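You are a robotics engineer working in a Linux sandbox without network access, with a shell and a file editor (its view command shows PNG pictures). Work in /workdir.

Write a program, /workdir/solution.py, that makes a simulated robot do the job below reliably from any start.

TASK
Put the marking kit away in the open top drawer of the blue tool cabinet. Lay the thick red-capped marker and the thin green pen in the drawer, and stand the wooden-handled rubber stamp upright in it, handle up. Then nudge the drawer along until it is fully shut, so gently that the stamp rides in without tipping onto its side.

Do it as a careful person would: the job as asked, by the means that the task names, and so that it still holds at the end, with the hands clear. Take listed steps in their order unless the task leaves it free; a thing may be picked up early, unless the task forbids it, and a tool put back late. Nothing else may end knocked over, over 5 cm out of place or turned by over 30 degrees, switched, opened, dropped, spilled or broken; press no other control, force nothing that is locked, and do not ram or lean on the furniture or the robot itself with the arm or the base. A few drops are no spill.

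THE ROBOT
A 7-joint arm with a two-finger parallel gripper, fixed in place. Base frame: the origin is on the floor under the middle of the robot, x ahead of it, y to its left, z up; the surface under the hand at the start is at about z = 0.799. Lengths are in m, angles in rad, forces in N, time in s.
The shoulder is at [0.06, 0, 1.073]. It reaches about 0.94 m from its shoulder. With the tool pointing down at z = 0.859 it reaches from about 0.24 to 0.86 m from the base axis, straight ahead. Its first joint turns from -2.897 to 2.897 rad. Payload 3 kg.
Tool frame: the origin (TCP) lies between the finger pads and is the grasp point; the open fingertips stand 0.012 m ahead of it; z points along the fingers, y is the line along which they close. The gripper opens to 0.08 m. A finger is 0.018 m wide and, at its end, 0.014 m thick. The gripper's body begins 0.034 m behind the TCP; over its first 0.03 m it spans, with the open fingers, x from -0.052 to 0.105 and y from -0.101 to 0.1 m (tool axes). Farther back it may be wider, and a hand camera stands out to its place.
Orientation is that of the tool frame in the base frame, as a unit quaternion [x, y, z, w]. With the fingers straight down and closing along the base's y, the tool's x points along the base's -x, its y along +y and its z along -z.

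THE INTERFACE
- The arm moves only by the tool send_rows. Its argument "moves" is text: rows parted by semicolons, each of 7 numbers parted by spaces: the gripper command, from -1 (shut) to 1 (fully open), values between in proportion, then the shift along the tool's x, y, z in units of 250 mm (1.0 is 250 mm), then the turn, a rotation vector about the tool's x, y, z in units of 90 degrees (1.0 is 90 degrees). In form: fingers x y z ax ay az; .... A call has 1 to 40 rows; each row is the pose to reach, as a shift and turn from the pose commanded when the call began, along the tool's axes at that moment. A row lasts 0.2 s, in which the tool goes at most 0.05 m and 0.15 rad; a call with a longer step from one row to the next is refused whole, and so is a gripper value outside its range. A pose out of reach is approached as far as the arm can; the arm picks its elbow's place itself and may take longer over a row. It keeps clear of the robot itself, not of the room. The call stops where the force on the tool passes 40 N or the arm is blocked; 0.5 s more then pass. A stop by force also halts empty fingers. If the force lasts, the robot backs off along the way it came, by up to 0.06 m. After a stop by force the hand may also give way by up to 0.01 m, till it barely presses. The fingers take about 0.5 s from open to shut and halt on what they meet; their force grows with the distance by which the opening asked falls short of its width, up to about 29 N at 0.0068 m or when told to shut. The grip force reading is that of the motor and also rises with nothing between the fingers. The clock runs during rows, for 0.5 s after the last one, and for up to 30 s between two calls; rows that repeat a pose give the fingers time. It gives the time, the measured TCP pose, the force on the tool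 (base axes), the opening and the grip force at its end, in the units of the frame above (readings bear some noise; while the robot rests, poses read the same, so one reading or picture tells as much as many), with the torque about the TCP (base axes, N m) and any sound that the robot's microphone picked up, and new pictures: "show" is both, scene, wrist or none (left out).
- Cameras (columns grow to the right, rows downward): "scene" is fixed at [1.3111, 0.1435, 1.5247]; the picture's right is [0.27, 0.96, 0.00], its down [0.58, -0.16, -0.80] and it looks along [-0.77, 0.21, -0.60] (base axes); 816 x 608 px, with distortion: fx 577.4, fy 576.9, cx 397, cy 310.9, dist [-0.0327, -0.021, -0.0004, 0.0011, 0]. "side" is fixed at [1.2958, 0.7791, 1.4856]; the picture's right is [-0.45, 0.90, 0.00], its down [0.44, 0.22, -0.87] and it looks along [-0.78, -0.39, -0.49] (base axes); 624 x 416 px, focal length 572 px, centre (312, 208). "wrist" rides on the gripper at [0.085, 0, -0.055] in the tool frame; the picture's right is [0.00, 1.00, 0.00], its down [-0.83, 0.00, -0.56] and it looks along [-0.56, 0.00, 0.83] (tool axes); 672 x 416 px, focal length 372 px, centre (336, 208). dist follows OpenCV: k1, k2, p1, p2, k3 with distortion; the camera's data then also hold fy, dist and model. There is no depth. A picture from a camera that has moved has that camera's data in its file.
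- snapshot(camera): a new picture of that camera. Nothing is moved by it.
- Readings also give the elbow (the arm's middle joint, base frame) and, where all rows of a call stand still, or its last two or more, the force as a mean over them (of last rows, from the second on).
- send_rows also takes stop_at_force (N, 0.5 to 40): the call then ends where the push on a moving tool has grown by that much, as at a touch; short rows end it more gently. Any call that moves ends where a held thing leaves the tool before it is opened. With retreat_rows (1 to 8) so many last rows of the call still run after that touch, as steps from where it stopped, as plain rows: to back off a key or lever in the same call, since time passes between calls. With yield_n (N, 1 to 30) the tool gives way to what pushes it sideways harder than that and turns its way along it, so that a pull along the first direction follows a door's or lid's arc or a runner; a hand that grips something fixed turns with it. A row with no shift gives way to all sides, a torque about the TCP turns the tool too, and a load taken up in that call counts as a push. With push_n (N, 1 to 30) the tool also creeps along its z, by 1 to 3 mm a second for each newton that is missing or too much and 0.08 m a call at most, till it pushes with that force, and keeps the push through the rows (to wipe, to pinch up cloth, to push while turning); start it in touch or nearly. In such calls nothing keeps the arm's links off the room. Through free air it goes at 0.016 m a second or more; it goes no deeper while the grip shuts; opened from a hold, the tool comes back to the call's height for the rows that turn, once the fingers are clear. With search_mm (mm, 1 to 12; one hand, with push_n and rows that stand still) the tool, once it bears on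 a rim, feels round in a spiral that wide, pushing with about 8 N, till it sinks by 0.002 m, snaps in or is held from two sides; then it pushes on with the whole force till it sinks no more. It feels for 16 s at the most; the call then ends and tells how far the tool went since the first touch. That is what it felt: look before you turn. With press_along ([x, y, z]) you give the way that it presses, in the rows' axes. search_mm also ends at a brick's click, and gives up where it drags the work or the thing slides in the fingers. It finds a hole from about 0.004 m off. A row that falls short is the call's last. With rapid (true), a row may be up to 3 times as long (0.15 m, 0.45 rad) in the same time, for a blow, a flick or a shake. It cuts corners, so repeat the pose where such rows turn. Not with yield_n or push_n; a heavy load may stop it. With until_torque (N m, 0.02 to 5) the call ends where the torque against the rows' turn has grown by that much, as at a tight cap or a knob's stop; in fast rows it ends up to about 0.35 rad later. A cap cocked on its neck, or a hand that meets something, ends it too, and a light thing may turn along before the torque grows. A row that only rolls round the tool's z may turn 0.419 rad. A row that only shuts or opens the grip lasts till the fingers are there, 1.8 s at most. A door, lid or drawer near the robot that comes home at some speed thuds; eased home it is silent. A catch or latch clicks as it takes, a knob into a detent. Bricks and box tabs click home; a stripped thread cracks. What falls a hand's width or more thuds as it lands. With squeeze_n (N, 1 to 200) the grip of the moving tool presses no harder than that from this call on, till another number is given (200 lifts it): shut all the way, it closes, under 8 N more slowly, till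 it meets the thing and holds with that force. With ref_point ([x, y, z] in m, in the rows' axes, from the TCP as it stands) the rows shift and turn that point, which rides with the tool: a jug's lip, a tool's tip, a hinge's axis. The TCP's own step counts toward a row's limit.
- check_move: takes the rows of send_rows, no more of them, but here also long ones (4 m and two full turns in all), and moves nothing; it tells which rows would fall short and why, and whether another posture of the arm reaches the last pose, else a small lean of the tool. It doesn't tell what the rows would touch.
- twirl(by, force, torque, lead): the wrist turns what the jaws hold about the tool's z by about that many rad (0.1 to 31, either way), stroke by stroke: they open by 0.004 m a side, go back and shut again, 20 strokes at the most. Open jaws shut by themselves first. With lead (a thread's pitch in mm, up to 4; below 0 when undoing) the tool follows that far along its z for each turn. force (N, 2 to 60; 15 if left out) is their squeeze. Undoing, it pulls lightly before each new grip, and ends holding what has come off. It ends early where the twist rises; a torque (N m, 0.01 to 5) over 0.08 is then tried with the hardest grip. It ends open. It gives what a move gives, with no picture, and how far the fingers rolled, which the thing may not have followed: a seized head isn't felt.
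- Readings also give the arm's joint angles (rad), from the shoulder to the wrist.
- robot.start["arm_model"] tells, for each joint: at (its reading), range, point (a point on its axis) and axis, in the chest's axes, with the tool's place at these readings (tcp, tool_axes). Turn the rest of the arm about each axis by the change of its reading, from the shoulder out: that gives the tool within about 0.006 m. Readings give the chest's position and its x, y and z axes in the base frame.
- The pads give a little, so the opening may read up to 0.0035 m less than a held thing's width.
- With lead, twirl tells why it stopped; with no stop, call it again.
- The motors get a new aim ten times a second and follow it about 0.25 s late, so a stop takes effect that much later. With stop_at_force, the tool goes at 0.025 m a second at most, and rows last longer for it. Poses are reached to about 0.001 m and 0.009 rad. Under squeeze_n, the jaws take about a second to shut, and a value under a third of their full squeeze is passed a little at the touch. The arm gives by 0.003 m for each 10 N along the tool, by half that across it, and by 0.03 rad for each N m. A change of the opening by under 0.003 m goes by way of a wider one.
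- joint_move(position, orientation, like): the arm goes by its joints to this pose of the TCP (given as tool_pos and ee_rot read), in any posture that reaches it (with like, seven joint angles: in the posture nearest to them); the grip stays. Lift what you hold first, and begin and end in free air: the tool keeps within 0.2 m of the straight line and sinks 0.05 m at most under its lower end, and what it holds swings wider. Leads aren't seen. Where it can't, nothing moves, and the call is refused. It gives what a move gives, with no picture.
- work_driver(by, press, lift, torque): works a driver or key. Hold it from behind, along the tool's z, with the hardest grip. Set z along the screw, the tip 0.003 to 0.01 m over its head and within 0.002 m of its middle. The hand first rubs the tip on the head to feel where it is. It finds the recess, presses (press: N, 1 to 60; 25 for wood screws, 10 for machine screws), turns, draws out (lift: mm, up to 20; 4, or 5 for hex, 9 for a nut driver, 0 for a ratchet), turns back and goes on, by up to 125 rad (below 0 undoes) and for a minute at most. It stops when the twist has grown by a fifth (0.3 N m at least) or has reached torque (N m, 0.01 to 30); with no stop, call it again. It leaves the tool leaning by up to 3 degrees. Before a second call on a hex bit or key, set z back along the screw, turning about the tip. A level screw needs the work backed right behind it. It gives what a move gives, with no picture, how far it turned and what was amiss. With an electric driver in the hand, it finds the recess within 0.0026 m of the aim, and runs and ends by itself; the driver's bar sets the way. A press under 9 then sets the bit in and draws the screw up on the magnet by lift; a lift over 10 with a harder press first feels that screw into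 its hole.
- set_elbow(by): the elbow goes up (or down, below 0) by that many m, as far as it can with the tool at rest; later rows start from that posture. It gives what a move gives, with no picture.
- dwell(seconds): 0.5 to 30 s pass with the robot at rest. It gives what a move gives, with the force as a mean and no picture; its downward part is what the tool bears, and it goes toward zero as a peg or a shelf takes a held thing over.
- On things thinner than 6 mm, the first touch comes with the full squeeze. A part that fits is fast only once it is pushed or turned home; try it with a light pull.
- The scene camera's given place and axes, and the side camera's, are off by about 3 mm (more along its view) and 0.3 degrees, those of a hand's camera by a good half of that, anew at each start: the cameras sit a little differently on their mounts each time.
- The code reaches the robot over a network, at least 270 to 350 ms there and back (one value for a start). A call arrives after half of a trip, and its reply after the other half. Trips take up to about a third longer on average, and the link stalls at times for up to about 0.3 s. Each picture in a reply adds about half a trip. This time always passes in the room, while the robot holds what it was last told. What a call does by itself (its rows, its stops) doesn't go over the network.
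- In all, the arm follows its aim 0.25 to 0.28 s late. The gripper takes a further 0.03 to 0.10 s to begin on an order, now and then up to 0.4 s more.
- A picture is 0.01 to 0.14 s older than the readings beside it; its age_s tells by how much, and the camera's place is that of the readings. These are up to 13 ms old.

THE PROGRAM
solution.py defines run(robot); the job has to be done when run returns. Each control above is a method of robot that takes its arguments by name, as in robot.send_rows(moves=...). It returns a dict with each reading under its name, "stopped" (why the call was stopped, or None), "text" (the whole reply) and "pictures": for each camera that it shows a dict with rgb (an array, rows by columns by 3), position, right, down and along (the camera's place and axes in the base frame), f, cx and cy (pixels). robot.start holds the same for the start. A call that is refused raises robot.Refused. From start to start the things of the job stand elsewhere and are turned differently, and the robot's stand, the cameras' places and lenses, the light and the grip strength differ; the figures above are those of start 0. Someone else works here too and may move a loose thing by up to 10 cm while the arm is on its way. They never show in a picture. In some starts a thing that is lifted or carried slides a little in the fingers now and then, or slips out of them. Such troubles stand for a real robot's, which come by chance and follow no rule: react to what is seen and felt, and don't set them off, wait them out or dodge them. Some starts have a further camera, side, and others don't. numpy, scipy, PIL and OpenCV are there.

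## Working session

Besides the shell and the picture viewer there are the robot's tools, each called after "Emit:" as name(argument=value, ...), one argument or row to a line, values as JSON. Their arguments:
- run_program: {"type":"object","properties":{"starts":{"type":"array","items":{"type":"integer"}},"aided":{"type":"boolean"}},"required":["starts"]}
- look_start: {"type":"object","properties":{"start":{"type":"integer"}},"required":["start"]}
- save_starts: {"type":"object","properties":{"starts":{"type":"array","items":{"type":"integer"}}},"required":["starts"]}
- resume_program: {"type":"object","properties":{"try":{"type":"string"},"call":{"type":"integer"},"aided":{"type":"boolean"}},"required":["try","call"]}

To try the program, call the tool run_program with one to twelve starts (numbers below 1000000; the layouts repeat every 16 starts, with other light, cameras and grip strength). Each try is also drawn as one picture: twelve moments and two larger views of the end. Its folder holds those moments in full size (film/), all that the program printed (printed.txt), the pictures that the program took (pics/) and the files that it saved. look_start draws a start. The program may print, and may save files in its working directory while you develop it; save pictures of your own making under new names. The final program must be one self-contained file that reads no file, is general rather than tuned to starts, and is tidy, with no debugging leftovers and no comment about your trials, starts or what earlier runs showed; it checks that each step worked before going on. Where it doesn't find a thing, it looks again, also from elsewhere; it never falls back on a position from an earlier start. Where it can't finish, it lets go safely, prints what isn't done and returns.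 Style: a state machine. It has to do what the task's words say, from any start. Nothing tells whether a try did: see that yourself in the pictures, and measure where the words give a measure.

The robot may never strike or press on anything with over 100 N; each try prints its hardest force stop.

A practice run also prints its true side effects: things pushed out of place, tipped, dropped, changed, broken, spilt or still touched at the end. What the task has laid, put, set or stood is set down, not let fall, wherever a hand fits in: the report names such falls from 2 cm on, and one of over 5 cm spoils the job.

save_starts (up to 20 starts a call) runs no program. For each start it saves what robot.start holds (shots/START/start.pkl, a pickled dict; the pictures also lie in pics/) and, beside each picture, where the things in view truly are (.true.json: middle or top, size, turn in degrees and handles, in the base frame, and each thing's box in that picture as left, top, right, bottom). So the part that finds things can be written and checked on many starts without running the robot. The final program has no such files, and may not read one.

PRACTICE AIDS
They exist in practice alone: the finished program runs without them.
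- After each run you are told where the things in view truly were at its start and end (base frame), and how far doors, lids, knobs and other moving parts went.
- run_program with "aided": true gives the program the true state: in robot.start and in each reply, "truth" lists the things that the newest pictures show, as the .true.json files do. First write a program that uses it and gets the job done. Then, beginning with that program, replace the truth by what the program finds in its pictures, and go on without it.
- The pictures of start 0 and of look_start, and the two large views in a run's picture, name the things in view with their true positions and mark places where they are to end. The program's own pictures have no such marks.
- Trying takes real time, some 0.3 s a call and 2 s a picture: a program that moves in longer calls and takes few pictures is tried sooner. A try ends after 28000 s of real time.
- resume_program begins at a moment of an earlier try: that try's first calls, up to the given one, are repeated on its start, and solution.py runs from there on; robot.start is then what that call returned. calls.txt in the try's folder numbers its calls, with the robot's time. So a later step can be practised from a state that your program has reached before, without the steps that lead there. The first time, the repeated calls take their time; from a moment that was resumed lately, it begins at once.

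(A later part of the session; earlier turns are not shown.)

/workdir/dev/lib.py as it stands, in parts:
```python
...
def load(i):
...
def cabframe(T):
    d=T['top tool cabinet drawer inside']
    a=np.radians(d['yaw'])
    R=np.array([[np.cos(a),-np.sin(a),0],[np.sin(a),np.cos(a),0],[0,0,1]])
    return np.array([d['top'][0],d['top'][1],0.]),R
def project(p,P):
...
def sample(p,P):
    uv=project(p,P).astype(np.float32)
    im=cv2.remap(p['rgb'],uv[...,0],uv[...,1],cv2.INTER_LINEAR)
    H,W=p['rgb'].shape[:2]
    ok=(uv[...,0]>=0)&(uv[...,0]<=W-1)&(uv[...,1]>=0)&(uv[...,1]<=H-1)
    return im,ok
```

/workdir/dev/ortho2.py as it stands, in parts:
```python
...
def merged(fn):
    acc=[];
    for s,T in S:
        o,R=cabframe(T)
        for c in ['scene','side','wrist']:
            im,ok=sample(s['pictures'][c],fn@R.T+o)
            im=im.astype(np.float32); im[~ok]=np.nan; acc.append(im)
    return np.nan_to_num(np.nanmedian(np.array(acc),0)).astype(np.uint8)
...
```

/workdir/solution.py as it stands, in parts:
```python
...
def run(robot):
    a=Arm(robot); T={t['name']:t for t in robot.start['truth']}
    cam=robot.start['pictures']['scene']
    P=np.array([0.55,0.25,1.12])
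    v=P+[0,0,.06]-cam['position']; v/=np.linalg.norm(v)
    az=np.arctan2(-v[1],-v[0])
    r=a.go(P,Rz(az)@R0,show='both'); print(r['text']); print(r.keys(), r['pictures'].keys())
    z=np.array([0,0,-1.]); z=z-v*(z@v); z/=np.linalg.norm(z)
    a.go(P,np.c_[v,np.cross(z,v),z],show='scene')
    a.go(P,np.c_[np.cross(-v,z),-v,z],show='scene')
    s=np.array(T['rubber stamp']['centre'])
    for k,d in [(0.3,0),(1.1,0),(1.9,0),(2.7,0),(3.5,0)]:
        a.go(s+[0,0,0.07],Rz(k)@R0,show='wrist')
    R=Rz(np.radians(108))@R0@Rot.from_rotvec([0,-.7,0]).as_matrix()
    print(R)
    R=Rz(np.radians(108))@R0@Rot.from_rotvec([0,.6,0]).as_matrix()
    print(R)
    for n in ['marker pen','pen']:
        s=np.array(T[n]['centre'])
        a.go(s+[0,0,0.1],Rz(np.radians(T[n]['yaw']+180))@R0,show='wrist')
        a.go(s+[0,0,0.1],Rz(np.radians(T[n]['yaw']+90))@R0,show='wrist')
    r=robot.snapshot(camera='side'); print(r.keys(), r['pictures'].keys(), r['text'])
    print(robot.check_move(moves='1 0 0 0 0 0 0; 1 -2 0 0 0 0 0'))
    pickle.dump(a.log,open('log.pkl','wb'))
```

View /workdir/dev/o.jpg

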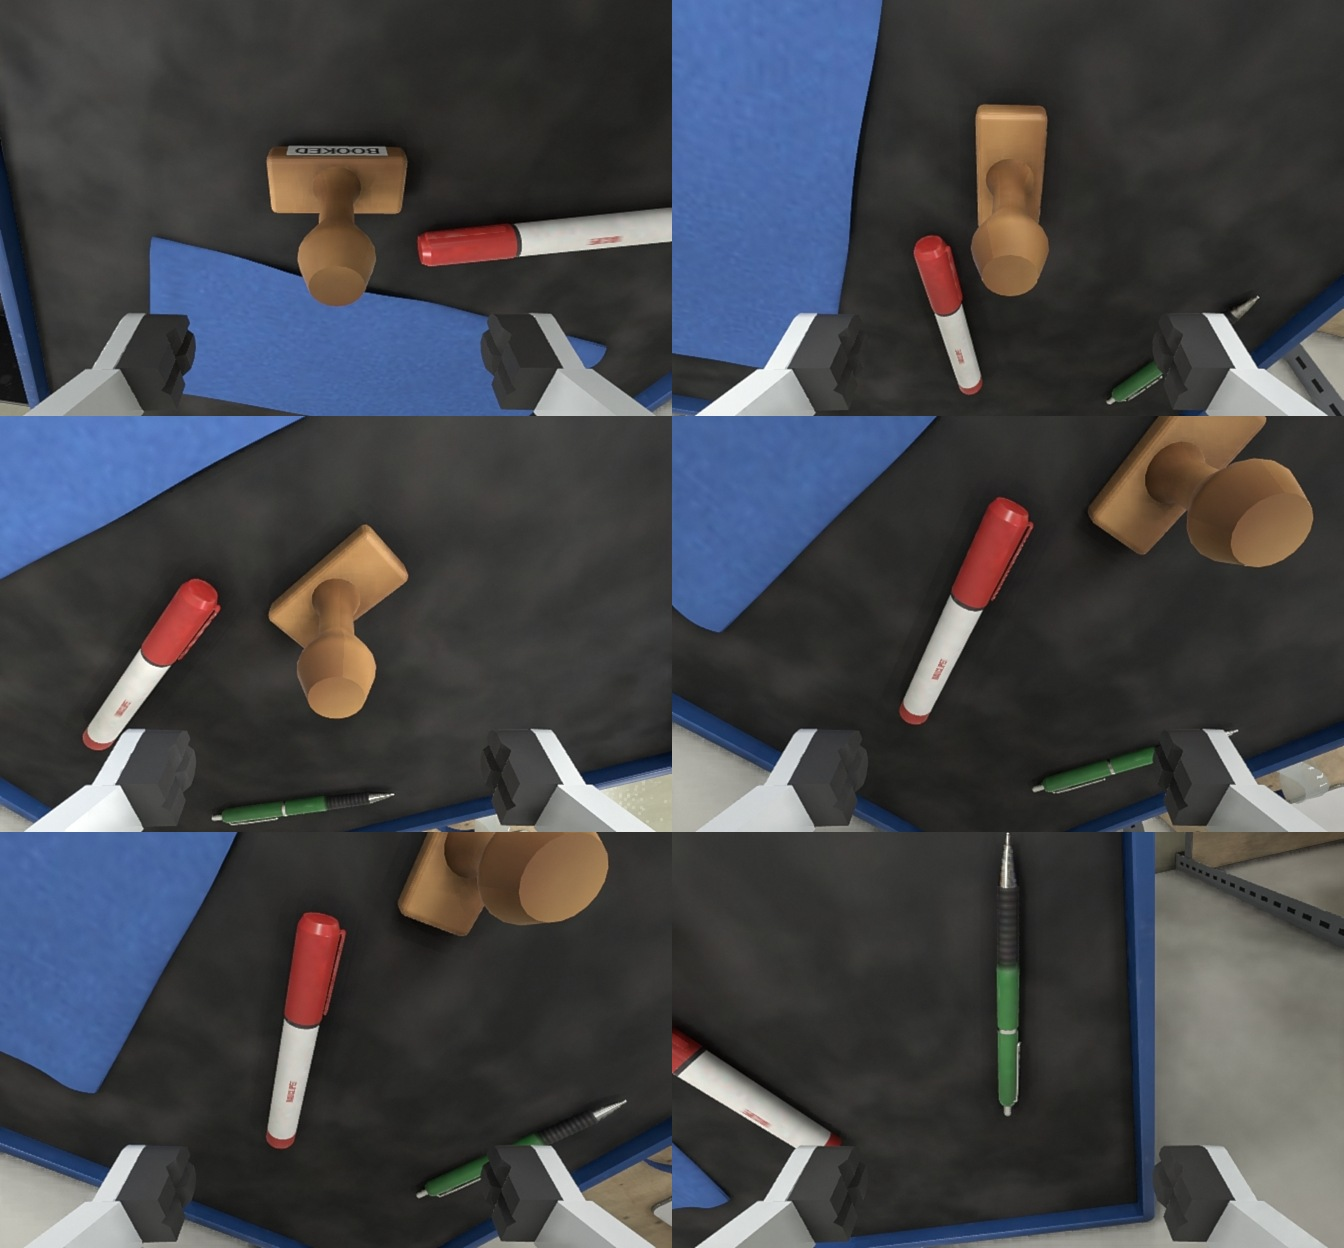

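View /workdir/dev/o.png

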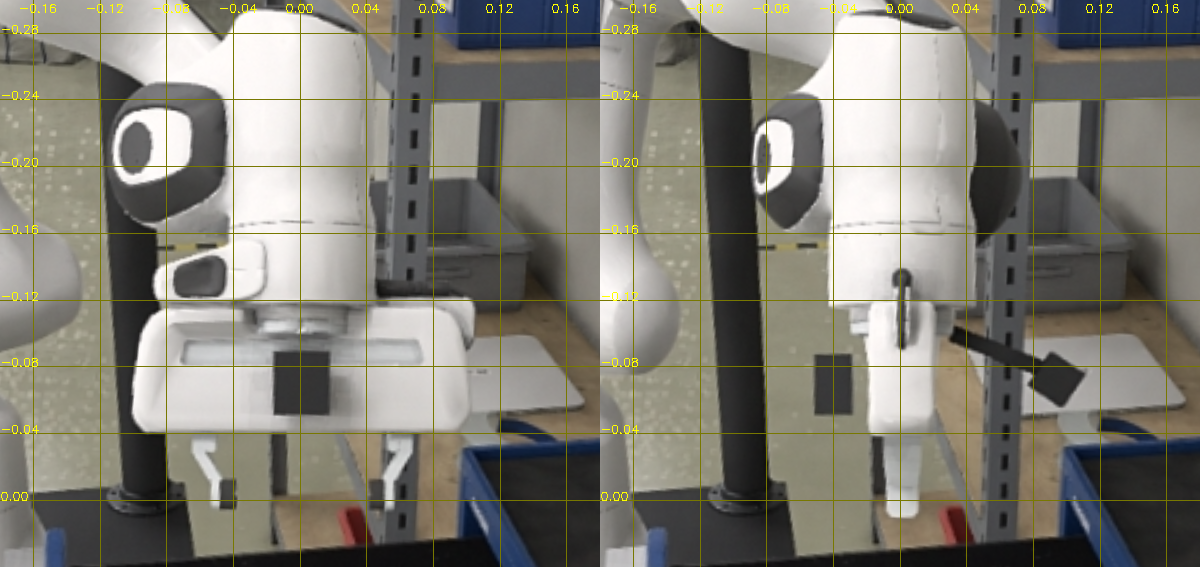

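```bash
cd /workdir; python3 - <<'EOF'
import sys; sys.path.insert(0,'dev')
from lib import *
L=pickle.load(open('runs/002_start0/log.pkl','rb'))
views=[(r['pictures']['wrist'],[0.434,0.602],-72.) for r in L[3:8]]
for i in range(16):
    s,T=load(i)
    for c in ['scene','side']:
        views.append((s['pictures'][c],T['rubber stamp']['centre'][:2],T['rubber stamp']['yaw']))
res=0.0003
a=np.arange(-.04,.04,res); b=np.arange(.09,-.005,-res); A,B=np.meshgrid(a,b)
out=[]
for ax in (0,1):
    acc=[]
    for p,c,y in views:
        y=np.radians(y)+ax*np.pi/2
        P=np.stack([c[0]+A*np.cos(y),c[1]+A*np.sin(y),0.96+B],-1)
        im,ok=sample(p,P); f=im.astype(float)
        acc.append(((f[...,0]-f[...,2])/(f[...,0]+10)>0.25)&(f[...,1]>0.45*f[...,0]))
    acc=np.array(acc,float)
    for m in (acc[:5].mean(0),acc[5:].mean(0)):
        im=cv2.applyColorMap((255*m**3).astype(np.uint8),cv2.COLORMAP_INFERNO)
        for t in np.arange(-.04,.04,.01):
            u=int((t+.04)/res); cv2.line(im,(u,0),(u,im.shape[0]),(90,90,90))
        for t in np.arange(0,.09,.01):
            v=int((.09-t)/res); cv2.line(im,(0,v),(im.shape[1],v),(90,90,90)); cv2.putText(im,f'{t:.2f}',(0,v),0,0.35,(255,255,0))
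        out.append(im)
top=np.hstack(out)
# rods
a=np.arange(-.08,.08,res); b=np.arange(.018,-.018,-res); A,B=np.meshgrid(a,b)
out=[]
for p,c,y,z in [(L[9]['pictures']['wrist'],[.431,.718],-65,.969),(L[11]['pictures']['wrist'],[.275,.706],-102,.965)]:
    y=np.radians(y)
    P=np.stack([c[0]+A*np.cos(y)-B*np.sin(y),c[1]+A*np.sin(y)+B*np.cos(y),z+0*B],-1)
    im=sample(p,P)[0][:,:,::-1].copy()
    for t in np.arange(-.08,.08,.01):
        u=int((t+.08)/res); cv2.line(im,(u,0),(u,14),(0,255,255)); cv2.putText(im,f'{t*100:.0f}',(u,12),0,0.35,(255,255,0))
    for t in (-.01,0,.01):
        v=int((.018-t)/res); cv2.line(im,(0,v),(20,v),(0,255,255))
    out.append(im)
bot=np.hstack(out)
w=min(top.shape[1],bot.shape[1])
cv2.imwrite('dev/o.png',np.vstack([top[:,:w],bot[:,:w]]))
# colours
def px(p,P):
    uv=project(p,np.array(P)); u,v=np.round(uv).astype(int)
    H,W=p['rgb'].shape[:2]
    return p['rgb'][v,u] if 0<=u<W and 0<=v<H else None
for i in range(16):
    s,T=load(i); o,R=cabframe(T); p=s['pictures']['scene']
    def al(n,t):
        y=np.radians(T[n]['yaw']); return np.array(T[n]['centre'])+t*np.array([np.cos(y),np.sin(y),0])
    print(i,'cap',px(p,al('marker pen',.045)),'wh',px(p,al('marker pen',0)),'gr',px(p,al('pen',-.005)),'wood',px(p,al('rubber stamp',0)+[0,0,.022]),'mat',px(p,o+R@[-.02,.19,.96]),'rim',px(p,o+R@[0,-.213,.932]),'cloth',px(p,o+R@[0.03,.3,.96]),'hdl',px(p,o+R@[-.1,-.24,.928]),'floor',px(p,o+R@[0,0,.8]))
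EOF
```

```text
0 cap [77 34 32] wh [102  97  95] gr [32 33 32] wood [108  76  47] mat [53 51 50] rim [ 61  84 131] cloth [ 63  88 144] hdl [188 186 187] floor [35 34 35]
1 cap [130  40  38] wh [187 180 180] gr [79 95 76] wood [113  79  51] mat [44 41 41] rim [ 67  80 113] cloth [ 58  81 134] hdl [183 179 182] floor [29 27 28]
2 cap [139  48  46] wh [175 181 185] gr [40 65 44] wood [125  96  70] mat [43 44 45] rim [ 42  70 120] cloth [ 52  78 134] hdl [127 131 133] floor [33 34 36]
3 cap [210  89  88] wh [255 255 255] gr [ 60 114  69] wood [164 130  88] mat [60 64 64] rim [ 62 100 166] cloth [ 80 121 199] hdl [166 176 176] floor [43 46 49]
4 cap [151  49  42] wh [194 181 165] gr [ 68 103  60] wood [165 119  74] mat [48 43 39] rim [ 63  86 128] cloth [ 59  80 120] hdl [210 197 180] floor [36 33 31]
5 cap [157  55  52] wh [211 207 201] gr [112 153 114] wood [107  76  47] mat [65 61 61] rim [136 147 182] cloth [ 74 103 164] hdl [255 254 255] floor [64 62 64]
6 cap [181  87  89] wh [225 236 244] gr [48 94 58] wood [112  86  57] mat [59 62 64] rim [110 131 170] cloth [ 65 101 169] hdl [255 255 255] floor [63 67 70]
7 cap [146  72  71] wh [179 183 184] gr [70 90 71] wood [117  84  57] mat [39 38 38] rim [ 41  62 106] cloth [ 51  74 124] hdl [143 143 142] floor [24 23 24]
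8 cap [84 49 46] wh [40 35 31] gr [48 47 44] wood [140  99  65] mat [51 46 45] rim [130 137 166] cloth [ 66  90 143] hdl [244 236 236] floor [54 50 50]
9 cap [137  57  54] wh [184 182 179] gr [47 73 48] wood [140 104  71] mat [33 32 31] rim [ 52  72 113] cloth [ 55  78 126] hdl [177 176 176] floor [41 40 41]
10 cap [162  70  69] wh [175 176 176] gr [23 41 25] wood [99 66 40] mat [46 46 46] rim [ 71  90 132] cloth [ 57  82 137] hdl [236 234 237] floor [39 38 39]
11 cap [117  36  31] wh [165 155 147] gr [ 93 106  85] wood [127  88  64] mat [41 37 35] rim [48 64 96] cloth [ 52  71 115] hdl [194 184 176] floor [28 26 25]
12 cap [139  47  44] wh [179 176 171] gr [69 92 69] wood [131  96  62] mat [49 47 46] rim [130 140 168] cloth [ 57  81 134] hdl [247 246 252] floor [47 46 46]
13 cap [106  34  29] wh [162 153 141] gr [43 61 37] wood [92 62 37] mat [50 45 41] rim [ 60  75 108] cloth [ 62  85 129] hdl [169 161 151] floor [31 29 26]
14 cap [148  48  48] wh [203 202 209] gr [137 171 145] wood [167 124  87] mat [62 61 65] rim [ 70 103 172] cloth [ 81 114 191] hdl [201 200 208] floor [43 43 47]
15 cap [88 40 37] wh [132 130 126] gr [21 38 22] wood [93 68 45] mat [41 40 40] rim [ 58  76 116] cloth [ 49  74 124] hdl [217 221 224] floor [33 32 33]
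```

View /workdir/dev/o.png

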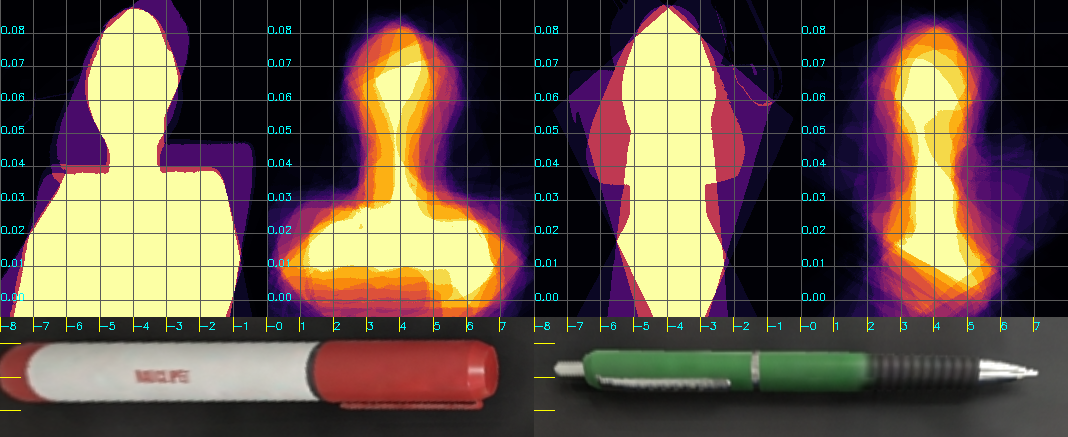

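```bash
cd /workdir; mkdir -p src; cat > src/a_head.py <<'EOF'
"""Put the marking kit away in the tool cabinet's top drawer and ease the drawer shut.

The cabinet and the three things are found by fitting their shapes to the pictures.
Grips, resting places, viewpoints and routes are chosen among sampled candidates by
reach and clearance. A state machine (class Job) does the steps and checks each one.
Lengths are in m, angles in rad, forces in N; places are in the base frame unless noted.
"""
import enum
import itertools
from dataclasses import dataclass
from typing import NamedTuple

import cv2
import numpy as np
from scipy.spatial.transform import Rotation

UP = np.array([0.0, 0.0, 1.0])


# --------------------------------------------------------------------------- geometry

def unit(vectors):
    return vectors / (np.linalg.norm(vectors, axis=-1, keepdims=True) + 1e-12)


def dot(a, b):
    return (a * b).sum(-1)


def wrapped(angle):
    return (angle + np.pi) % (2 * np.pi) - np.pi


def turn(rotvec):
    return Rotation.from_rotvec(rotvec).as_matrix()


def yawed(angle):
    return turn(np.multiply.outer(angle, UP))


def swing(start, end):
    """The smallest rotation that takes one direction to another."""
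    normal = np.cross(start, end)
    return turn(unit(normal) * np.arctan2(np.linalg.norm(normal), start @ end))


def grid(*values):
    """All combinations of the given values, one per row."""
    return np.array(list(itertools.product(*values)), float)


class Frame(NamedTuple):
    place: np.ndarray
    axes: np.ndarray

    def outward(self, points):
        return np.asarray(points) @ self.axes.T + self.place

    def inward(self, points):
        return (np.asarray(points) - self.place) @ self.axes

    def carrying(self, inner):
        return Frame(self.outward(inner.place), self.axes @ inner.axes)

    def seen_from(self, outer):
        return Frame(outer.inward(self.place), outer.axes.T @ self.axes)


def corners(box):
    """A box is given by its spans: ((x0, x1), (y0, y1), (z0, z1))."""
    return grid(*box)


def skin(box, spacing):
    """Points all over the faces of a box."""
    points = grid(*(np.linspace(a, b, int(np.ceil(abs(b - a) / spacing)) + 1) for a, b in box))
    return points[np.isclose(points[:, :, None], box).any((1, 2))]


def box_distance(box, points):
    """Signed distance of points from a box in their own frame."""
    spans = np.array(box)
    beyond = np.abs(points - spans.mean(1)) - np.abs(spans[:, 1] - spans[:, 0]) / 2
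    return np.linalg.norm(np.maximum(beyond, 0), axis=-1) + np.minimum(beyond.max(-1), 0)


def climb(score, start, steps, halvings):
    """Pattern search for the parameters with the highest score."""
    best, top = np.array(start, float), score(np.array(start, float))
    moves = np.diag(steps)
    moves = [*moves, *(a + sign * b for a, b in itertools.combinations(moves, 2) for sign in (1, -1))]
    for level in range(halvings + 1):
        for _ in range(12):
            before = top
            for move, sign in itertools.product(moves, (1, -1)):
                trial = best + sign * move / 2 ** level
                value = score(trial)
                if value > top:
                    best, top = trial, value
            if top == before:
                break
    return best, top


EOF
cat > src/b_vision.py <<'EOF'
# --------------------------------------------------------------------------- pictures

def ramp(value, low, high):
    return np.clip((value - low) / (high - low), 0, 1).astype(np.float32)


def colour_classes(rgb):
    """How much each pixel belongs to each colour, from 0 to 1, after a white balance."""
    image = cv2.GaussianBlur(rgb.astype(np.float32), (0, 0), 0.6)
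    few = image[::4, ::4].reshape(-1, 3)
    grey = few[(np.ptp(few, axis=1) < 0.27 * few.max(1)) & (few.max(1) > 15)]
    if len(grey) > 50:
        cast = grey[grey.sum(1) <= np.percentile(grey.sum(1), 40)].mean(0)
        image *= cast.mean() / cast
    red, green, blue = cv2.split(image)
    value = np.maximum(np.maximum(red, green), blue)
    lowest = np.minimum(np.minimum(red, green), blue)
    warmth = (red - blue) / (red + 10)
    hue = (green - blue) / np.maximum(red - blue, 1)
    blueness = ramp((blue - red) / (blue + 12), 0.10, 0.24)
    return {
        "blue": blueness,
        "dark": ramp(value, 110, 75) * (1 - blueness),
        "red": ramp((red - green) / (red + 10), 0.22, 0.38) * ramp(hue, 0.30, 0.20),
        "wood": ramp(warmth, 0.18, 0.30) * ramp(hue, 0.22, 0.32) * ramp(hue, 0.80, 0.68),
        "green": ramp((green - np.maximum(red, blue)) / (green + 10), 0.05, 0.15),
        "white": ramp(lowest, 80, 125) * ramp((value - lowest) / (value + 10), 0.28, 0.18),
    }


class View:
    """One picture with its camera. What the given convex solids hide is left out."""

    def __init__(self, picture, hiding=()):
        axes = np.column_stack([picture[name] for name in ("right", "down", "along")])
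        self.camera = Frame(np.array(picture["position"], float), axes)
        self.focal = np.array([picture["f"], picture.get("fy", picture["f"])])
        self.centre = np.array([picture["cx"], picture["cy"]])
        self.lens = np.array(picture.get("dist", np.zeros(5)), float)
        self.size = np.array(picture["rgb"].shape[1::-1])
        self.clear = np.ones(picture["rgb"].shape[:2], np.float32)
        for solid in hiding:
            pixels, depth = self.project(solid)
            if depth.min() > 0.01:
                cv2.fillConvexPoly(self.clear, cv2.convexHull(pixels.astype(np.int32)), 0)
        self.colour = {name: share * self.clear for name, share in colour_classes(picture["rgb"]).items()}

    def project(self, points):
        local = self.camera.inward(points)
        depth = local[..., 2]
        x, y = np.moveaxis(local[..., :2] / np.maximum(depth, 1e-3)[..., None], -1, 0)
        if self.lens.any():
            k1, k2, p1, p2, k3 = self.lens
            r2 = np.minimum(x * x + y * y, 1.2)
            gain = 1 + r2 * (k1 + r2 * (k2 + r2 * k3))
            x, y = (x * gain + 2 * p1 * x * y + p2 * (r2 + 2 * x * x),
                    y * gain + 2 * p2 * x * y + p1 * (r2 + 2 * y * y))
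        return np.clip(np.stack([x, y], -1) * self.focal + self.centre, -2e4, 2e4), depth

    def meet(self, pixel, height):
        """Where the ray of a pixel meets a level plane."""
        flat = ((np.array(pixel) - self.centre) / self.focal).reshape(1, 1, 2)
        ray = self.camera.axes @ [*cv2.undistortPoints(flat, np.eye(3), self.lens).ravel(), 1]
        return self.camera.place + ray * (height - self.camera.place[2]) / min(ray[2], -1e-3)

    def sample(self, image, points):
        """Values of an image at a two-dimensional array of points; 0 outside the picture."""
        pixels, depth = self.project(points)
        pixels[depth < 0.01] = -10
        return cv2.remap(image, pixels.astype(np.float32), None, cv2.INTER_LINEAR)


# --------------------------------------------------------------------------- the cabinet
# Its frame: the origin is on the floor under the middle of its front, x to the right, y to the back.

HALF_WIDTH, DEPTH, TOP_Z = 0.34, 0.46, 0.96
RIM_WIDTH, RIM_Z = 0.008, 0.97
DRAWER_HALF_WIDTH, DRAWER_Z, DRAWER_SIDE_Z, DRAWER_TRAVEL = 0.30, 0.799, 0.90, 0.375
PANEL_THICKNESS, PANEL_Z = 0.02, 0.932
HANDLE_DEPTH, HANDLE_Z, HANDLE_LIP_Z = 0.035, 0.929, 0.914


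class Cabinet:
    """Where the cabinet stands and how far its top drawer is open."""

    SIDES = (((0, -1), 0.0, (-0.32, 0.32)), ((0, 1), DEPTH, (-0.32, 0.32)),
             ((-1, 0), HALF_WIDTH, (0.02, 0.44)), ((1, 0), HALF_WIDTH, (0.02, 0.44)))

    def __init__(self, x, y, yaw):
        self.stand = np.array([x, y, yaw])
        self.opening = None
        self.marks = np.zeros((0, 6))

    @property
    def frame(self):
        return Frame(np.array([*self.stand[:2], 0.0]), yawed(self.stand[2]))

    @classmethod
    def find(cls, views):
        """Search for a dark top in a blue rim with a dark drawer before it. None if there is none."""
        cell, reach, half = 0.01, 1.9, 56
        ticks = np.arange(-reach, reach, cell / 2) + cell / 4
        plane = np.stack([*np.meshgrid(ticks, ticks), np.full((len(ticks),) * 2, RIM_Z - 0.004)], -1)
        blue, dark = (cv2.resize(sum(view.sample(view.colour[name] - 0.3 * view.clear, plane) for view in views),
                                 None, fx=0.5, fy=0.5, interpolation=cv2.INTER_AREA) for name in ("blue", "dark"))
        offsets = np.arange(-half, half + 1) * cell
        patch = np.stack([*np.meshgrid(offsets, offsets), np.zeros((len(offsets),) * 2)], -1)
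        guesses = []
        for yaw in np.radians(np.arange(0, 360, 2.5)):
            x, y, _ = np.moveaxis(patch @ yawed(yaw), -1, 0)
            outside = np.maximum(np.abs(x) - HALF_WIDTH, np.abs(y) - DEPTH / 2)
            rim = np.abs(outside + RIM_WIDTH / 2) < 0.007
            mat = (outside < -0.025) & (outside > -0.06)
            drawer = (np.abs(x) < 0.15) & (np.abs(y + DEPTH / 2 + 0.13) < 0.07)
            behind = (np.abs(x) < 0.15) & (np.abs(y - DEPTH / 2 - 0.13) < 0.07)
            rim, mat, drawer, behind = (part.astype(np.float32) / part.sum() for part in (rim, mat, drawer, behind))
            match = (cv2.matchTemplate(blue, rim - mat, cv2.TM_CCORR)
                     + cv2.matchTemplate(dark, 0.6 * mat + 0.3 * (drawer - behind), cv2.TM_CCORR))
            _, value, _, where = cv2.minMaxLoc(match)
            middle = (np.array(where) + half + 0.5) * cell - reach
            guesses.append((value, *(middle - yawed(yaw)[:2, 1] * DEPTH / 2), yaw))
        cabinet = cls(*max(guesses)[1:])
        for span in (0.03, 0.02, 0.015):
            cabinet.marks = np.zeros((0, 6))
            for view in views:
                cabinet.add_marks(view, span)
            cabinet.settle()
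        sides_seen = np.unique(cabinet.marks[cabinet.fitting(), 2:4], axis=0, return_counts=True)[1]
        return cabinet if (sides_seen >= 8).sum() >= 3 else None

    def add_marks(self, view, span=0.015):
        """Note points on the edges of the blue rim: x, y, the side's normal, its offset, the error."""
        frame, step, width = self.frame, 0.0005, 8
        eye = frame.inward(view.camera.place)
        shifts = np.arange(-span, span, step)
        for normal, outer, extent in self.SIDES:
            normal = np.array([*normal, 0.0])
            line = np.outer(np.arange(*extent, 0.02), np.abs(np.cross(normal, UP)))
            from_within = eye @ normal < outer - RIM_WIDTH
            edges = [(outer - RIM_WIDTH, TOP_Z if from_within else RIM_Z, 1)]
            if from_within:
                edges.append((outer, RIM_Z, -1))
            for offset, height, sign in edges:
                points = frame.outward(line[:, None] + np.outer(offset + shifts, normal) + height * UP)
                total = np.cumsum(view.sample(view.colour["blue"], points), axis=1)
                rise = sign * (total[:, 2 * width:] - 2 * total[:, width:-width] + total[:, :-2 * width]) / width
                good = (rise.max(1) > 0.45) & (view.sample(view.clear, points).min(1) > 0.99)
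                found = points[np.arange(len(line)), rise.argmax(1) + width][good]
                error = 0.001 + 0.008 * np.linalg.norm(found - view.camera.place, axis=1)
                side = np.tile([*normal[:2], offset], (len(found), 1))
                self.marks = np.vstack([self.marks, np.column_stack([found[:, :2], side, error])])

    def misfits(self):
        local = (self.marks[:, :2] - self.stand[:2]) @ self.frame.axes[:2, :2]
        return local, dot(local, self.marks[:, 2:4]) - self.marks[:, 4]

    def fitting(self):
        return np.abs(self.misfits()[1]) < self.marks[:, 5]

    def settle(self):
        """Robust least squares over all marks so far."""
        normal, error = self.marks[:, 2:4], self.marks[:, 5]
        for _ in range(8):
            local, misfit = self.misfits()
            slope = np.column_stack([normal, local[:, 0] * normal[:, 1] - local[:, 1] * normal[:, 0]])
            weight = 1 / (error ** 2 + (2 * misfit) ** 2)
            change = np.linalg.solve((slope.T * weight) @ slope + 100 * np.eye(3), (slope.T * weight) @ misfit)
            self.stand += [*(self.frame.axes[:2, :2] @ change[:2]), change[2]]

    def drawer_opening(self, view):
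        """How far the drawer is out, by the line where its bright handle meets blue. None if unseen."""
        step = 0.001
        ys = np.arange(-DRAWER_TRAVEL - 0.06, 0.04, step)
        xs = np.arange(-0.26, 0.261, 0.02)
        points = self.frame.outward(grid(xs, ys, [HANDLE_Z + 0.001]).reshape(len(xs), len(ys), 3))
        blue, bright = (np.cumsum(view.sample(view.colour[name], points), axis=1) for name in ("blue", "white"))
        at = np.arange(25, len(ys) - 8)
        edge = (blue[:, at + 7] - 2 * blue[:, at] + blue[:, at - 7]) / 7
        handle = (bright[:, at - 3] - bright[:, at - 25]) / 22
        evidence = (np.maximum(edge, 0) * handle).sum(0)
        return -ys[at[evidence.argmax()]] if evidence.max() > 2.5 else None

    def surfaces(self):
        """The level areas where a thing may lie, as flat boxes in the cabinet's frame."""
        return {"top": ((-HALF_WIDTH, HALF_WIDTH), (0, DEPTH), (TOP_Z, TOP_Z)),
                "drawer": ((-DRAWER_HALF_WIDTH, DRAWER_HALF_WIDTH), (PANEL_THICKNESS - self.opening, 0.06),
                           (DRAWER_Z, DRAWER_Z))}

    def in_sight(self, eyes, points):
        """Whether the walls round the drawer leave the lines from the eyes to the points free."""
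        eyes, points = self.frame.inward(eyes), self.frame.inward(points)

        def crossing(height):
            share = np.maximum(height - points[..., 2], 0) / np.maximum(eyes[..., 2] - points[..., 2], 1e-3)
            return points + share[..., None] * (eyes - points)

        return (points[..., 2] > PANEL_Z) | ((crossing(RIM_Z)[..., 1] < 0)
                                             & (crossing(PANEL_Z)[..., 1] > PANEL_THICKNESS - self.opening)
                                             & (np.abs(crossing(DRAWER_SIDE_Z)[..., 0]) < DRAWER_HALF_WIDTH))


# --------------------------------------------------------------------------- the things

def turned_part(axis, *profile):
    """Vertices of a convex body of revolution about the x (0) or z (2) axis, from (position, radius) pairs."""
    angles = np.linspace(0, 2 * np.pi, 12, endpoint=False)
    points = np.array([[at, r * np.cos(a), r * np.sin(a)] for at, r in profile for a in angles])
    return np.roll(points, axis, axis=1)


@dataclass(frozen=True, eq=False)
class Shape:
    name: str
    parts: tuple        # (colour, vertices of a convex part); the first has the colour that is searched for
    boxes: tuple        # what has to be kept clear of
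    anchor: tuple       # the middle of what has the first colour
    rests: tuple        # (rotation vector, height of the origin) for each way of lying; the first is the wanted one
    axis: tuple         # the direction of the gripped part
    width: float        # its thickness
    grip_offsets: tuple  # places along it where it can be gripped
    stands: bool = False


MARKER = Shape(
    "marker",
    parts=(("red", turned_part(0, (0.021, 0.009), (0.064, 0.009), (0.0675, 0.007))),
           ("white", turned_part(0, (-0.061, 0.0085), (0.019, 0.0085))),
           ("red", turned_part(0, (-0.0675, 0.0075), (-0.062, 0.008)))),
    boxes=(((-0.0675, 0.0675), (-0.009, 0.009), (-0.009, 0.009)),),
    anchor=(0.044, 0, 0), rests=(((0, 0, 0), 0.009),), axis=(1, 0, 0), width=0.017,
    grip_offsets=(0.003, -0.01, -0.022, -0.034, -0.046, 0.033, 0.045))
PEN = Shape(
    "pen",
    parts=(("green", turned_part(0, (-0.063, 0.0048), (0.021, 0.0048))),
           ("white", turned_part(0, (0.054, 0.0038), (0.069, 0.001))),
           ("white", turned_part(0, (-0.071, 0.002), (-0.065, 0.002)))),
    boxes=(((-0.071, 0.071), (-0.005, 0.005), (-0.005, 0.005)),),
    anchor=(-0.021, 0, 0), rests=(((0, 0, 0), 0.005),), axis=(1, 0, 0), width=0.010,
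    grip_offsets=(0.0, 0.01, 0.022, 0.034, 0.042, -0.012, -0.024, -0.036, -0.048))
STAMP = Shape(
    "stamp",
    parts=(("wood", corners(((-0.0305, 0.0305), (-0.0148, 0.0148), (-0.06, -0.043)))),
           ("wood", turned_part(2, (-0.043, 0.0085), (-0.016, 0.007))),
           ("wood", turned_part(2, (-0.016, 0.007), (-0.004, 0.0128), (0.005, 0.0128), (0.014, 0.009)))),
    boxes=(((-0.031, 0.031), (-0.015, 0.015), (-0.064, -0.043)), ((-0.009, 0.009), (-0.009, 0.009), (-0.043, -0.012)),
           ((-0.013, 0.013), (-0.013, 0.013), (-0.012, 0.014))),
    anchor=(0, 0, -0.033),
    rests=(((0, 0, 0), 0.064), ((np.radians(92), 0, 0), 0.0135), ((0, np.radians(113), 0), 0.0135)),
    axis=(0, 0, 1), width=0.026, grip_offsets=(0.0,), stands=True)
KIT = (MARKER, PEN, STAMP)


class Sighting(NamedTuple):
    frame: Frame
    surface: str
    rest: int
    distance: float


class Match(NamedTuple):
    score: float        # grows with every pixel that has the expected colour
    quality: float      # the share of the visible pixels that have it
    visible: float      # the share of the thing that is in view


def match(view, shape, frame):
    """Draw the shape at that pose and compare it with the picture."""
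    pixels, depth = view.project(frame.outward(np.vstack([points for _, points in shape.parts])))
    low = np.maximum(np.floor(pixels.min(0)), 0).astype(int)
    high = np.minimum(np.ceil(pixels.max(0)) + 1, view.size).astype(int)
    if depth.min() < 0.005 or (high <= low).any():
        return Match(0.0, 0.0, 0.0)
    window = np.s_[low[1]:high[1], low[0]:high[0]]
    ends = np.cumsum([len(points) for _, points in shape.parts])[:-1]
    outlines = [cv2.convexHull(part) for part in np.split(np.round((pixels - low) * 16).astype(np.int32), ends)]
    labels = np.zeros((high - low)[::-1], np.uint8)
    for index in np.argsort([-part.mean() for part in np.split(depth, ends)]):
        cv2.fillConvexPoly(labels, outlines[index], int(index) + 1, shift=4)
    hits = sum(view.colour[colour][window][labels == index + 1].sum() for index, (colour, _) in enumerate(shape.parts))
    clear = view.clear[window] if shape.stands else view.clear[window] - view.colour["wood"][window]
    area = clear[labels > 0].sum()
    whole = sum(cv2.contourArea(outline) for outline in outlines) / 256
    return Match(hits - 0.4 * area, hits / (area + 1), area / (whole + 1))


def fit_resting(view, shape, rest, anchor_place, headings):
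    """Fit place and heading of a thing that rests in a known way, from a guess for its anchor."""
    tipped = turn(shape.rests[rest][0])

    def posed(heading, along=0.0, across=0.0):
        level = yawed(heading)
        return Frame(anchor_place + level @ ([along, across, 0] - tipped @ shape.anchor), level @ tipped)

    start = max(headings, key=lambda heading: match(view, shape, posed(heading)).score)
    best, _ = climb(lambda guess: match(view, shape, posed(*guess)).score, (start, 0, 0), (0.12, 0.008, 0.004), 3)
    return posed(*best)


def find_thing(view, shape, cabinet):
    """Look for a thing on the cabinet's top and in its drawer. None if it isn't seen well."""
    mask = cv2.morphologyEx((view.colour[shape.parts[0][0]] > 0.5).astype(np.uint8), cv2.MORPH_CLOSE, np.ones((7, 7)))
    count, _, stats, middles = cv2.connectedComponentsWithStats(mask)
    blobs = [index for index in range(1, count) if stats[index, cv2.CC_STAT_AREA] >= 12]
    quarter = np.radians(np.arange(0, 180, 10))
    best, best_score = None, 0.0
    for blob, (surface, area), rest in itertools.product(blobs, cabinet.surfaces().items(), range(len(shape.rests))):
        rotvec, height = shape.rests[rest]
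        anchor = view.meet(middles[blob], area[2][0] + height + (turn(rotvec) @ shape.anchor)[2])
        distance = np.linalg.norm(anchor - view.camera.place)
        size = stats[blob, cv2.CC_STAT_AREA] * (distance / view.focal[0]) ** 2
        spot = [*cabinet.frame.inward(anchor)[:2], area[2][0]]
        if box_distance(area, spot) > 0.01 or not cabinet.in_sight(view.camera.place, anchor) or size < 1.2e-4:
            continue
        for headings in (quarter, quarter + np.pi)[:1 if shape.stands and rest == 0 else 2]:
            frame = fit_resting(view, shape, rest, anchor, headings)
            found = match(view, shape, frame)
            if found.score > best_score and found.quality > 0.6 and found.visible > 0.55:
                best, best_score = Sighting(frame, surface, rest, distance), found.score
    return best


EOF
cat > dev/t_vision.py <<'EOF'
import sys,time; sys.path.insert(0,'/workdir/dev')
from lib import load, cabframe
exec(open('/workdir/src/a_head.py').read()+open('/workdir/src/b_vision.py').read())
np.set_printoptions(precision=1,suppress=True)
N={'marker':'marker pen','pen':'pen','stamp':'rubber stamp'}
for i in map(int,sys.argv[1:]):
    s,T=load(i); o,R=cabframe(T); o=o+R@[0,.139,0]
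    V={c:View(p) for c,p in s['pictures'].items()}
    line=f'{i:3d} '
    for use in (['scene'],['scene','wrist'],list(V)):
        t=time.time(); c=Cabinet.find([V[k] for k in use]); t=time.time()-t
        if c is None: line+=' NONE '; continue
        line+=f"{(c.frame.place-o)[:2]@R[:2,:2]*1000} {np.degrees(wrapped(c.stand[2]-np.arctan2(R[1,0],R[0,0]))):.1f} n{c.fitting().sum()}/{len(c.marks)} | "
    line+=f'{t:.1f}s open '+' '.join(str(None if (x:=c.drawer_opening(v)) is None else round(x,3)) for v in V.values())
    print(line); c.opening=.36
    for k,v in V.items():
        line=f'      {k:6s}'; t=time.time()
        for sh in KIT:
            f=find_thing(v,sh,c)
            if f is None: line+=f' {sh.name} -- |'; continue
            tr=T[N[sh.name]]; m=match(v,sh,f.frame)
            dy=np.degrees(wrapped(np.arctan2(f.frame.axes[1,0],f.frame.axes[0,0])-np.radians(tr['yaw'])))
            if sh.stands: dy=(dy+90)%180-90
            line+=f" {sh.name} {f.surface[0]}{f.rest} {np.linalg.norm((f.frame.place-tr['centre'])[:2])*1000:.0f}mm {dy:.0f}d q{m.quality:.2f} v{m.visible:.2f} |"
        print(line,f'{time.time()-t:.1f}s')
EOF
python3 dev/t_vision.py $(seq 0 15)
```

```text
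Traceback (most recent call last):
  File "/workdir/dev/t_vision.py", line 11, in <module>
    t=time.time(); c=Cabinet.find([V[k] for k in use]); t=time.time()-t
                     ~~~~~~~~~~~~^^^^^^^^^^^^^^^^^^^^^
  File "<string>", line 222, in find
cv2.error: OpenCV(4.12.0) /io/opencv/modules/imgproc/src/templmatch.cpp:1168: error: (-215:Assertion failed) (depth == CV_8U || depth == CV_32F) && type == _templ.type() && _img.dims() <= 2 in function 'matchTemplate'
```

```bash
cd /workdir; sed -i 's|(part.astype(np.float32) / part.sum() for part|(np.float32(part / part.sum()) for part|' src/b_vision.py; python3 dev/t_vision.py $(seq 0 15)
```

```text
  0 [-15.2   7.8] -0.4 n146/146 | [-15.3   6. ] -0.3 n171/173 | [-7.7  3.8] 0.1 n240/254 | 0.6s open 0.362 0.364 0.37
      scene  marker t0 17mm 2d q0.89 v0.95 | pen t0 26mm -3d q0.88 v1.40 | stamp t0 16mm 0d q0.95 v0.99 | 0.2s
      wrist  marker -- | pen -- | stamp -- | 0.0s
      side   marker t0 9mm 2d q0.85 v1.06 | pen t0 11mm -1d q0.93 v1.27 | stamp t0 9mm 4d q0.93 v1.00 | 0.3s
  1 [-1.9 -6.6] -0.2 n155/155 | [-1.8 -4.6] -0.2 n159/178 | [ 0.  -3.1] -0.0 n344/364 | 0.6s open 0.362 0.357 0.355
      scene  marker t0 5mm -1d q0.87 v1.04 | pen t0 7mm -2d q0.87 v1.30 | stamp t0 5mm 2d q0.96 v0.94 | 0.2s
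      wrist  marker -- | pen -- | stamp -- | 0.0s
      side   marker t0 3mm -0d q0.85 v1.11 | pen t0 6mm 1d q0.80 v1.32 | stamp t0 4mm 3d q0.93 v0.94 | 0.2s
  2 [-4.5  0.3] -0.3 n136/136 | [-3.9  2. ] -0.1 n165/165 | [-2.9  1.3] -0.2 n288/303 | 0.6s open 0.364 0.358 0.362
      scene  marker t0 4mm -1d q0.93 v0.99 | pen t0 8mm -2d q0.84 v1.27 | stamp t0 3mm 2d q0.93 v0.96 | 0.2s
      wrist  marker t0 2mm -1d q0.97 v0.96 | pen t0 4mm -1d q0.94 v0.83 | stamp -- | 0.2s
      side   marker t0 1mm -1d q0.93 v1.20 | pen t0 5mm -2d q0.85 v1.40 | stamp t0 7mm 2d q0.98 v0.99 | 0.2s
  3 [ 3.3 -2.9] 0.3 n111/111 | [ 1.5 -0.9] -0.1 n143/143 | [ 1.4 -1.4] -0.1 n285/285 | 0.6s open 0.362 0.359 0.363
      scene  marker t0 2mm -1d q0.97 v0.96 | pen t0 3mm -3d q0.79 v1.19 | stamp t0 4mm 2d q0.91 v0.96 | 0.3s
      wrist  marker t0 40mm 179d q0.68 v0.92 | pen t0 3mm -0d q0.92 v1.12 | stamp t0 5mm -4d q0.94 v0.83 | 0.2s
      side   marker t0 6mm -0d q0.90 v1.03 | pen t0 2mm -4d q0.71 v1.40 | stamp -- | 0.1s
  4 [ 5.5 -2.7] -0.2 n136/136 | [ 2.1 -2.1] -0.1 n260/261 | [ 3.  -2.7] -0.1 n395/397 | 0.6s open 0.359 None 0.361
      scene  marker t0 7mm -0d q0.90 v0.99 | pen t0 6mm -1d q0.84 v1.20 | stamp t0 5mm 1d q0.88 v0.92 | 0.3s
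      wrist  marker t0 1mm -1d q0.98 v1.02 | pen t0 4mm -1d q0.84 v1.14 | stamp t0 1mm 1d q0.99 v0.82 | 0.2s
      side   marker t0 3mm -0d q0.90 v1.09 | pen t0 3mm 1d q0.88 v1.24 | stamp t1 46mm -2d q0.82 v0.97 | 0.3s
  5 [ 0.9 -0.3] -0.2 n99/99 | [2.  1.1] -0.3 n143/143 | [ 2.8 -0.1] -0.4 n235/235 | 0.6s open 0.359 0.36 0.364
      scene  marker t0 1mm -1d q0.94 v1.08 | pen t0 2mm -1d q0.82 v1.14 | stamp t0 1mm -2d q0.94 v0.88 | 0.3s
      wrist  marker t0 1mm -1d q0.94 v0.89 | pen -- | stamp t0 1mm 4d q0.84 v0.95 | 0.2s
      side   marker t0 6mm 2d q0.90 v0.99 | pen t0 2mm 0d q0.80 v1.34 | stamp t0 8mm 4d q0.81 v1.00 | 0.2s
  6 [ 2.3 -2. ] -0.1 n176/176 | [ 2.3 -2. ] -0.1 n177/178 | [ 1.2 -1.2] -0.1 n322/322 | 0.6s open 0.361 0.36 0.357
      scene  marker t0 4mm -1d q0.96 v1.00 | pen t0 4mm -1d q0.86 v1.13 | stamp t0 2mm -2d q0.98 v0.83 | 0.3s
      wrist  marker -- | pen -- | stamp -- | 0.0s
      side   marker t0 6mm 0d q0.90 v1.00 | pen t0 7mm 3d q0.84 v1.45 | stamp t0 1mm -2d q0.95 v1.04 | 0.2s
  7 [-2.9  2.5] 0.0 n158/158 | [0.9 1.7] 0.2 n185/187 | [0.1 0.8] 0.2 n278/288 | 0.6s open 0.361 None 0.361
      scene  marker t0 3mm 0d q0.85 v1.15 | pen t0 39mm 178d q0.77 v1.32 | stamp t0 2mm 7d q0.69 v1.02 | 0.3s
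      wrist  marker t0 2mm -1d q0.93 v0.94 | pen t0 40mm 179d q0.95 v0.94 | stamp -- | 0.1s
      side   marker t0 7mm -1d q0.87 v1.13 | pen t0 2mm -0d q0.75 v1.45 | stamp t0 17mm -4d q0.74 v0.99 | 0.2s
  8 [25.2 -7.5] -0.0 n166/169 | [22.9 -3.8] -0.6 n198/214 | [-8.9 -1.4] -0.2 n294/342 | 0.6s open 0.358 0.347 0.358
      scene  marker t0 20mm -0d q0.92 v0.95 | pen t0 15mm -1d q0.76 v1.40 | stamp t0 22mm -1d q0.87 v0.91 | 0.3s
      wrist  marker t0 2mm 4d q0.76 v0.90 | pen t0 2mm -1d q0.95 v1.16 | stamp t0 3mm 1d q0.79 v0.59 | 0.3s
      side   marker t0 11mm -0d q0.91 v1.18 | pen t0 36mm 179d q0.77 v1.46 | stamp t0 11mm -0d q0.76 v1.04 | 0.2s
  9 [10.5 -7.4] -0.2 n122/152 | [4.3 0.6] 0.0 n157/185 | [1.5 3. ] -0.3 n275/300 | 0.6s open 0.362 0.363 0.352
      scene  marker t0 10mm 1d q0.85 v1.05 | pen t0 6mm -2d q0.84 v1.25 | stamp t0 12mm 8d q0.89 v0.93 | 0.2s
      wrist  marker -- | pen -- | stamp -- | 0.0s
      side   marker t0 6mm -0d q0.93 v1.11 | pen t0 5mm 0d q0.83 v1.25 | stamp t0 6mm 4d q0.87 v0.90 | 0.2s
 10 [-4.2  7.8] -0.2 n144/145 | [-1.2  3.9] 0.5 n173/178 | [0.4 0.9] 0.3 n341/341 | 0.6s open 0.357 0.36 0.361
      scene  marker t0 10mm 1d q0.94 v0.98 | pen t0 9mm -2d q0.89 v1.31 | stamp t0 10mm 5d q0.91 v1.02 | 0.3s
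      wrist  marker -- | pen t0 4mm -1d q0.88 v1.12 | stamp -- | 0.1s
      side   marker t0 3mm 0d q0.93 v0.91 | pen t0 5mm -0d q0.88 v1.27 | stamp t0 6mm -2d q0.94 v0.94 | 0.3s
 11 [ 4.2 -0.4] 0.1 n135/135 | [2. 1.] -0.2 n166/166 | [2.1 1.9] -0.0 n277/283 | 0.6s open 0.358 0.364 0.365
      scene  marker t0 3mm 1d q0.80 v1.02 | pen t0 34mm 178d q0.70 v1.33 | stamp t0 6mm -2d q0.97 v1.00 | 0.2s
      wrist  marker t0 0mm -0d q0.94 v1.00 | pen t0 2mm 0d q0.89 v1.21 | stamp -- | 0.1s
      side   marker t0 1mm -0d q0.86 v0.92 | pen t0 40mm 177d q0.80 v1.32 | stamp t0 5mm -4d q0.98 v1.07 | 0.2s
 12 [3.9 1.1] 0.2 n156/156 | [3.2 2.6] 0.1 n193/193 | [3.1 1. ] 0.1 n374/374 | 0.6s open 0.36 None 0.361
      scene  marker t0 2mm 1d q0.86 v1.05 | pen t0 3mm -2d q0.84 v1.22 | stamp t0 1mm 3d q0.84 v0.94 | 0.3s
      wrist  marker t0 2mm -1d q0.91 v0.89 | pen t0 3mm 1d q0.97 v0.99 | stamp -- | 0.2s
      side   marker t0 3mm 1d q0.95 v1.09 | pen t0 3mm -2d q0.83 v1.22 | stamp t0 2mm -2d q0.98 v0.86 | 0.2s
 13 [-5.4 -0.7] 0.2 n145/145 | [-5.9  1.5] -0.1 n169/173 | [-6.7  0.6] -0.2 n308/314 | 0.6s open 0.366 0.362 0.362
      scene  marker t0 7mm -2d q0.85 v1.05 | pen t0 6mm -1d q0.88 v1.34 | stamp t0 8mm 0d q0.62 v1.03 | 0.2s
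      wrist  marker t0 3mm -0d q0.96 v0.90 | pen t0 3mm 0d q0.89 v1.19 | stamp -- | 0.1s
      side   marker t0 4mm 1d q0.93 v1.10 | pen t0 4mm -1d q0.90 v1.56 | stamp t0 4mm -10d q0.64 v1.03 | 0.2s
 14 [-6.1 -0.4] -0.3 n146/146 | [-2.9  0. ] -0.2 n181/184 | [-2.8 -0.6] -0.2 n315/318 | 0.6s open 0.358 0.358 0.36
      scene  marker t0 7mm 1d q0.95 v1.02 | pen t0 6mm 0d q0.90 v1.23 | stamp t0 6mm 1d q0.84 v0.96 | 0.3s
      wrist  marker t0 18mm 32d q0.79 v1.07 | pen t0 4mm -1d q0.86 v1.16 | stamp -- | 0.2s
      side   marker t0 1mm -0d q0.94 v1.21 | pen t0 4mm -1d q0.88 v1.35 | stamp t0 2mm -0d q0.86 v0.93 | 0.2s
 15 [-5.6 -6.9] -0.1 n150/150 | [-6.7 -2.6] -0.5 n177/178 | [-5.1 -1.8] -0.3 n300/302 | 0.6s open 0.361 0.358 0.36
      scene  marker t0 7mm 0d q0.89 v0.93 | pen t0 45mm 177d q0.78 v1.27 | stamp t0 7mm -2d q0.94 v1.01 | 0.3s
      wrist  marker t0 2mm 1d q0.97 v1.03 | pen t0 1mm 0d q0.97 v0.91 | stamp -- | 0.1s
      side   marker t0 3mm 2d q0.88 v1.04 | pen t0 38mm 177d q0.72 v1.47 | stamp t0 11mm 17d q0.96 v1.09 | 0.2s
```

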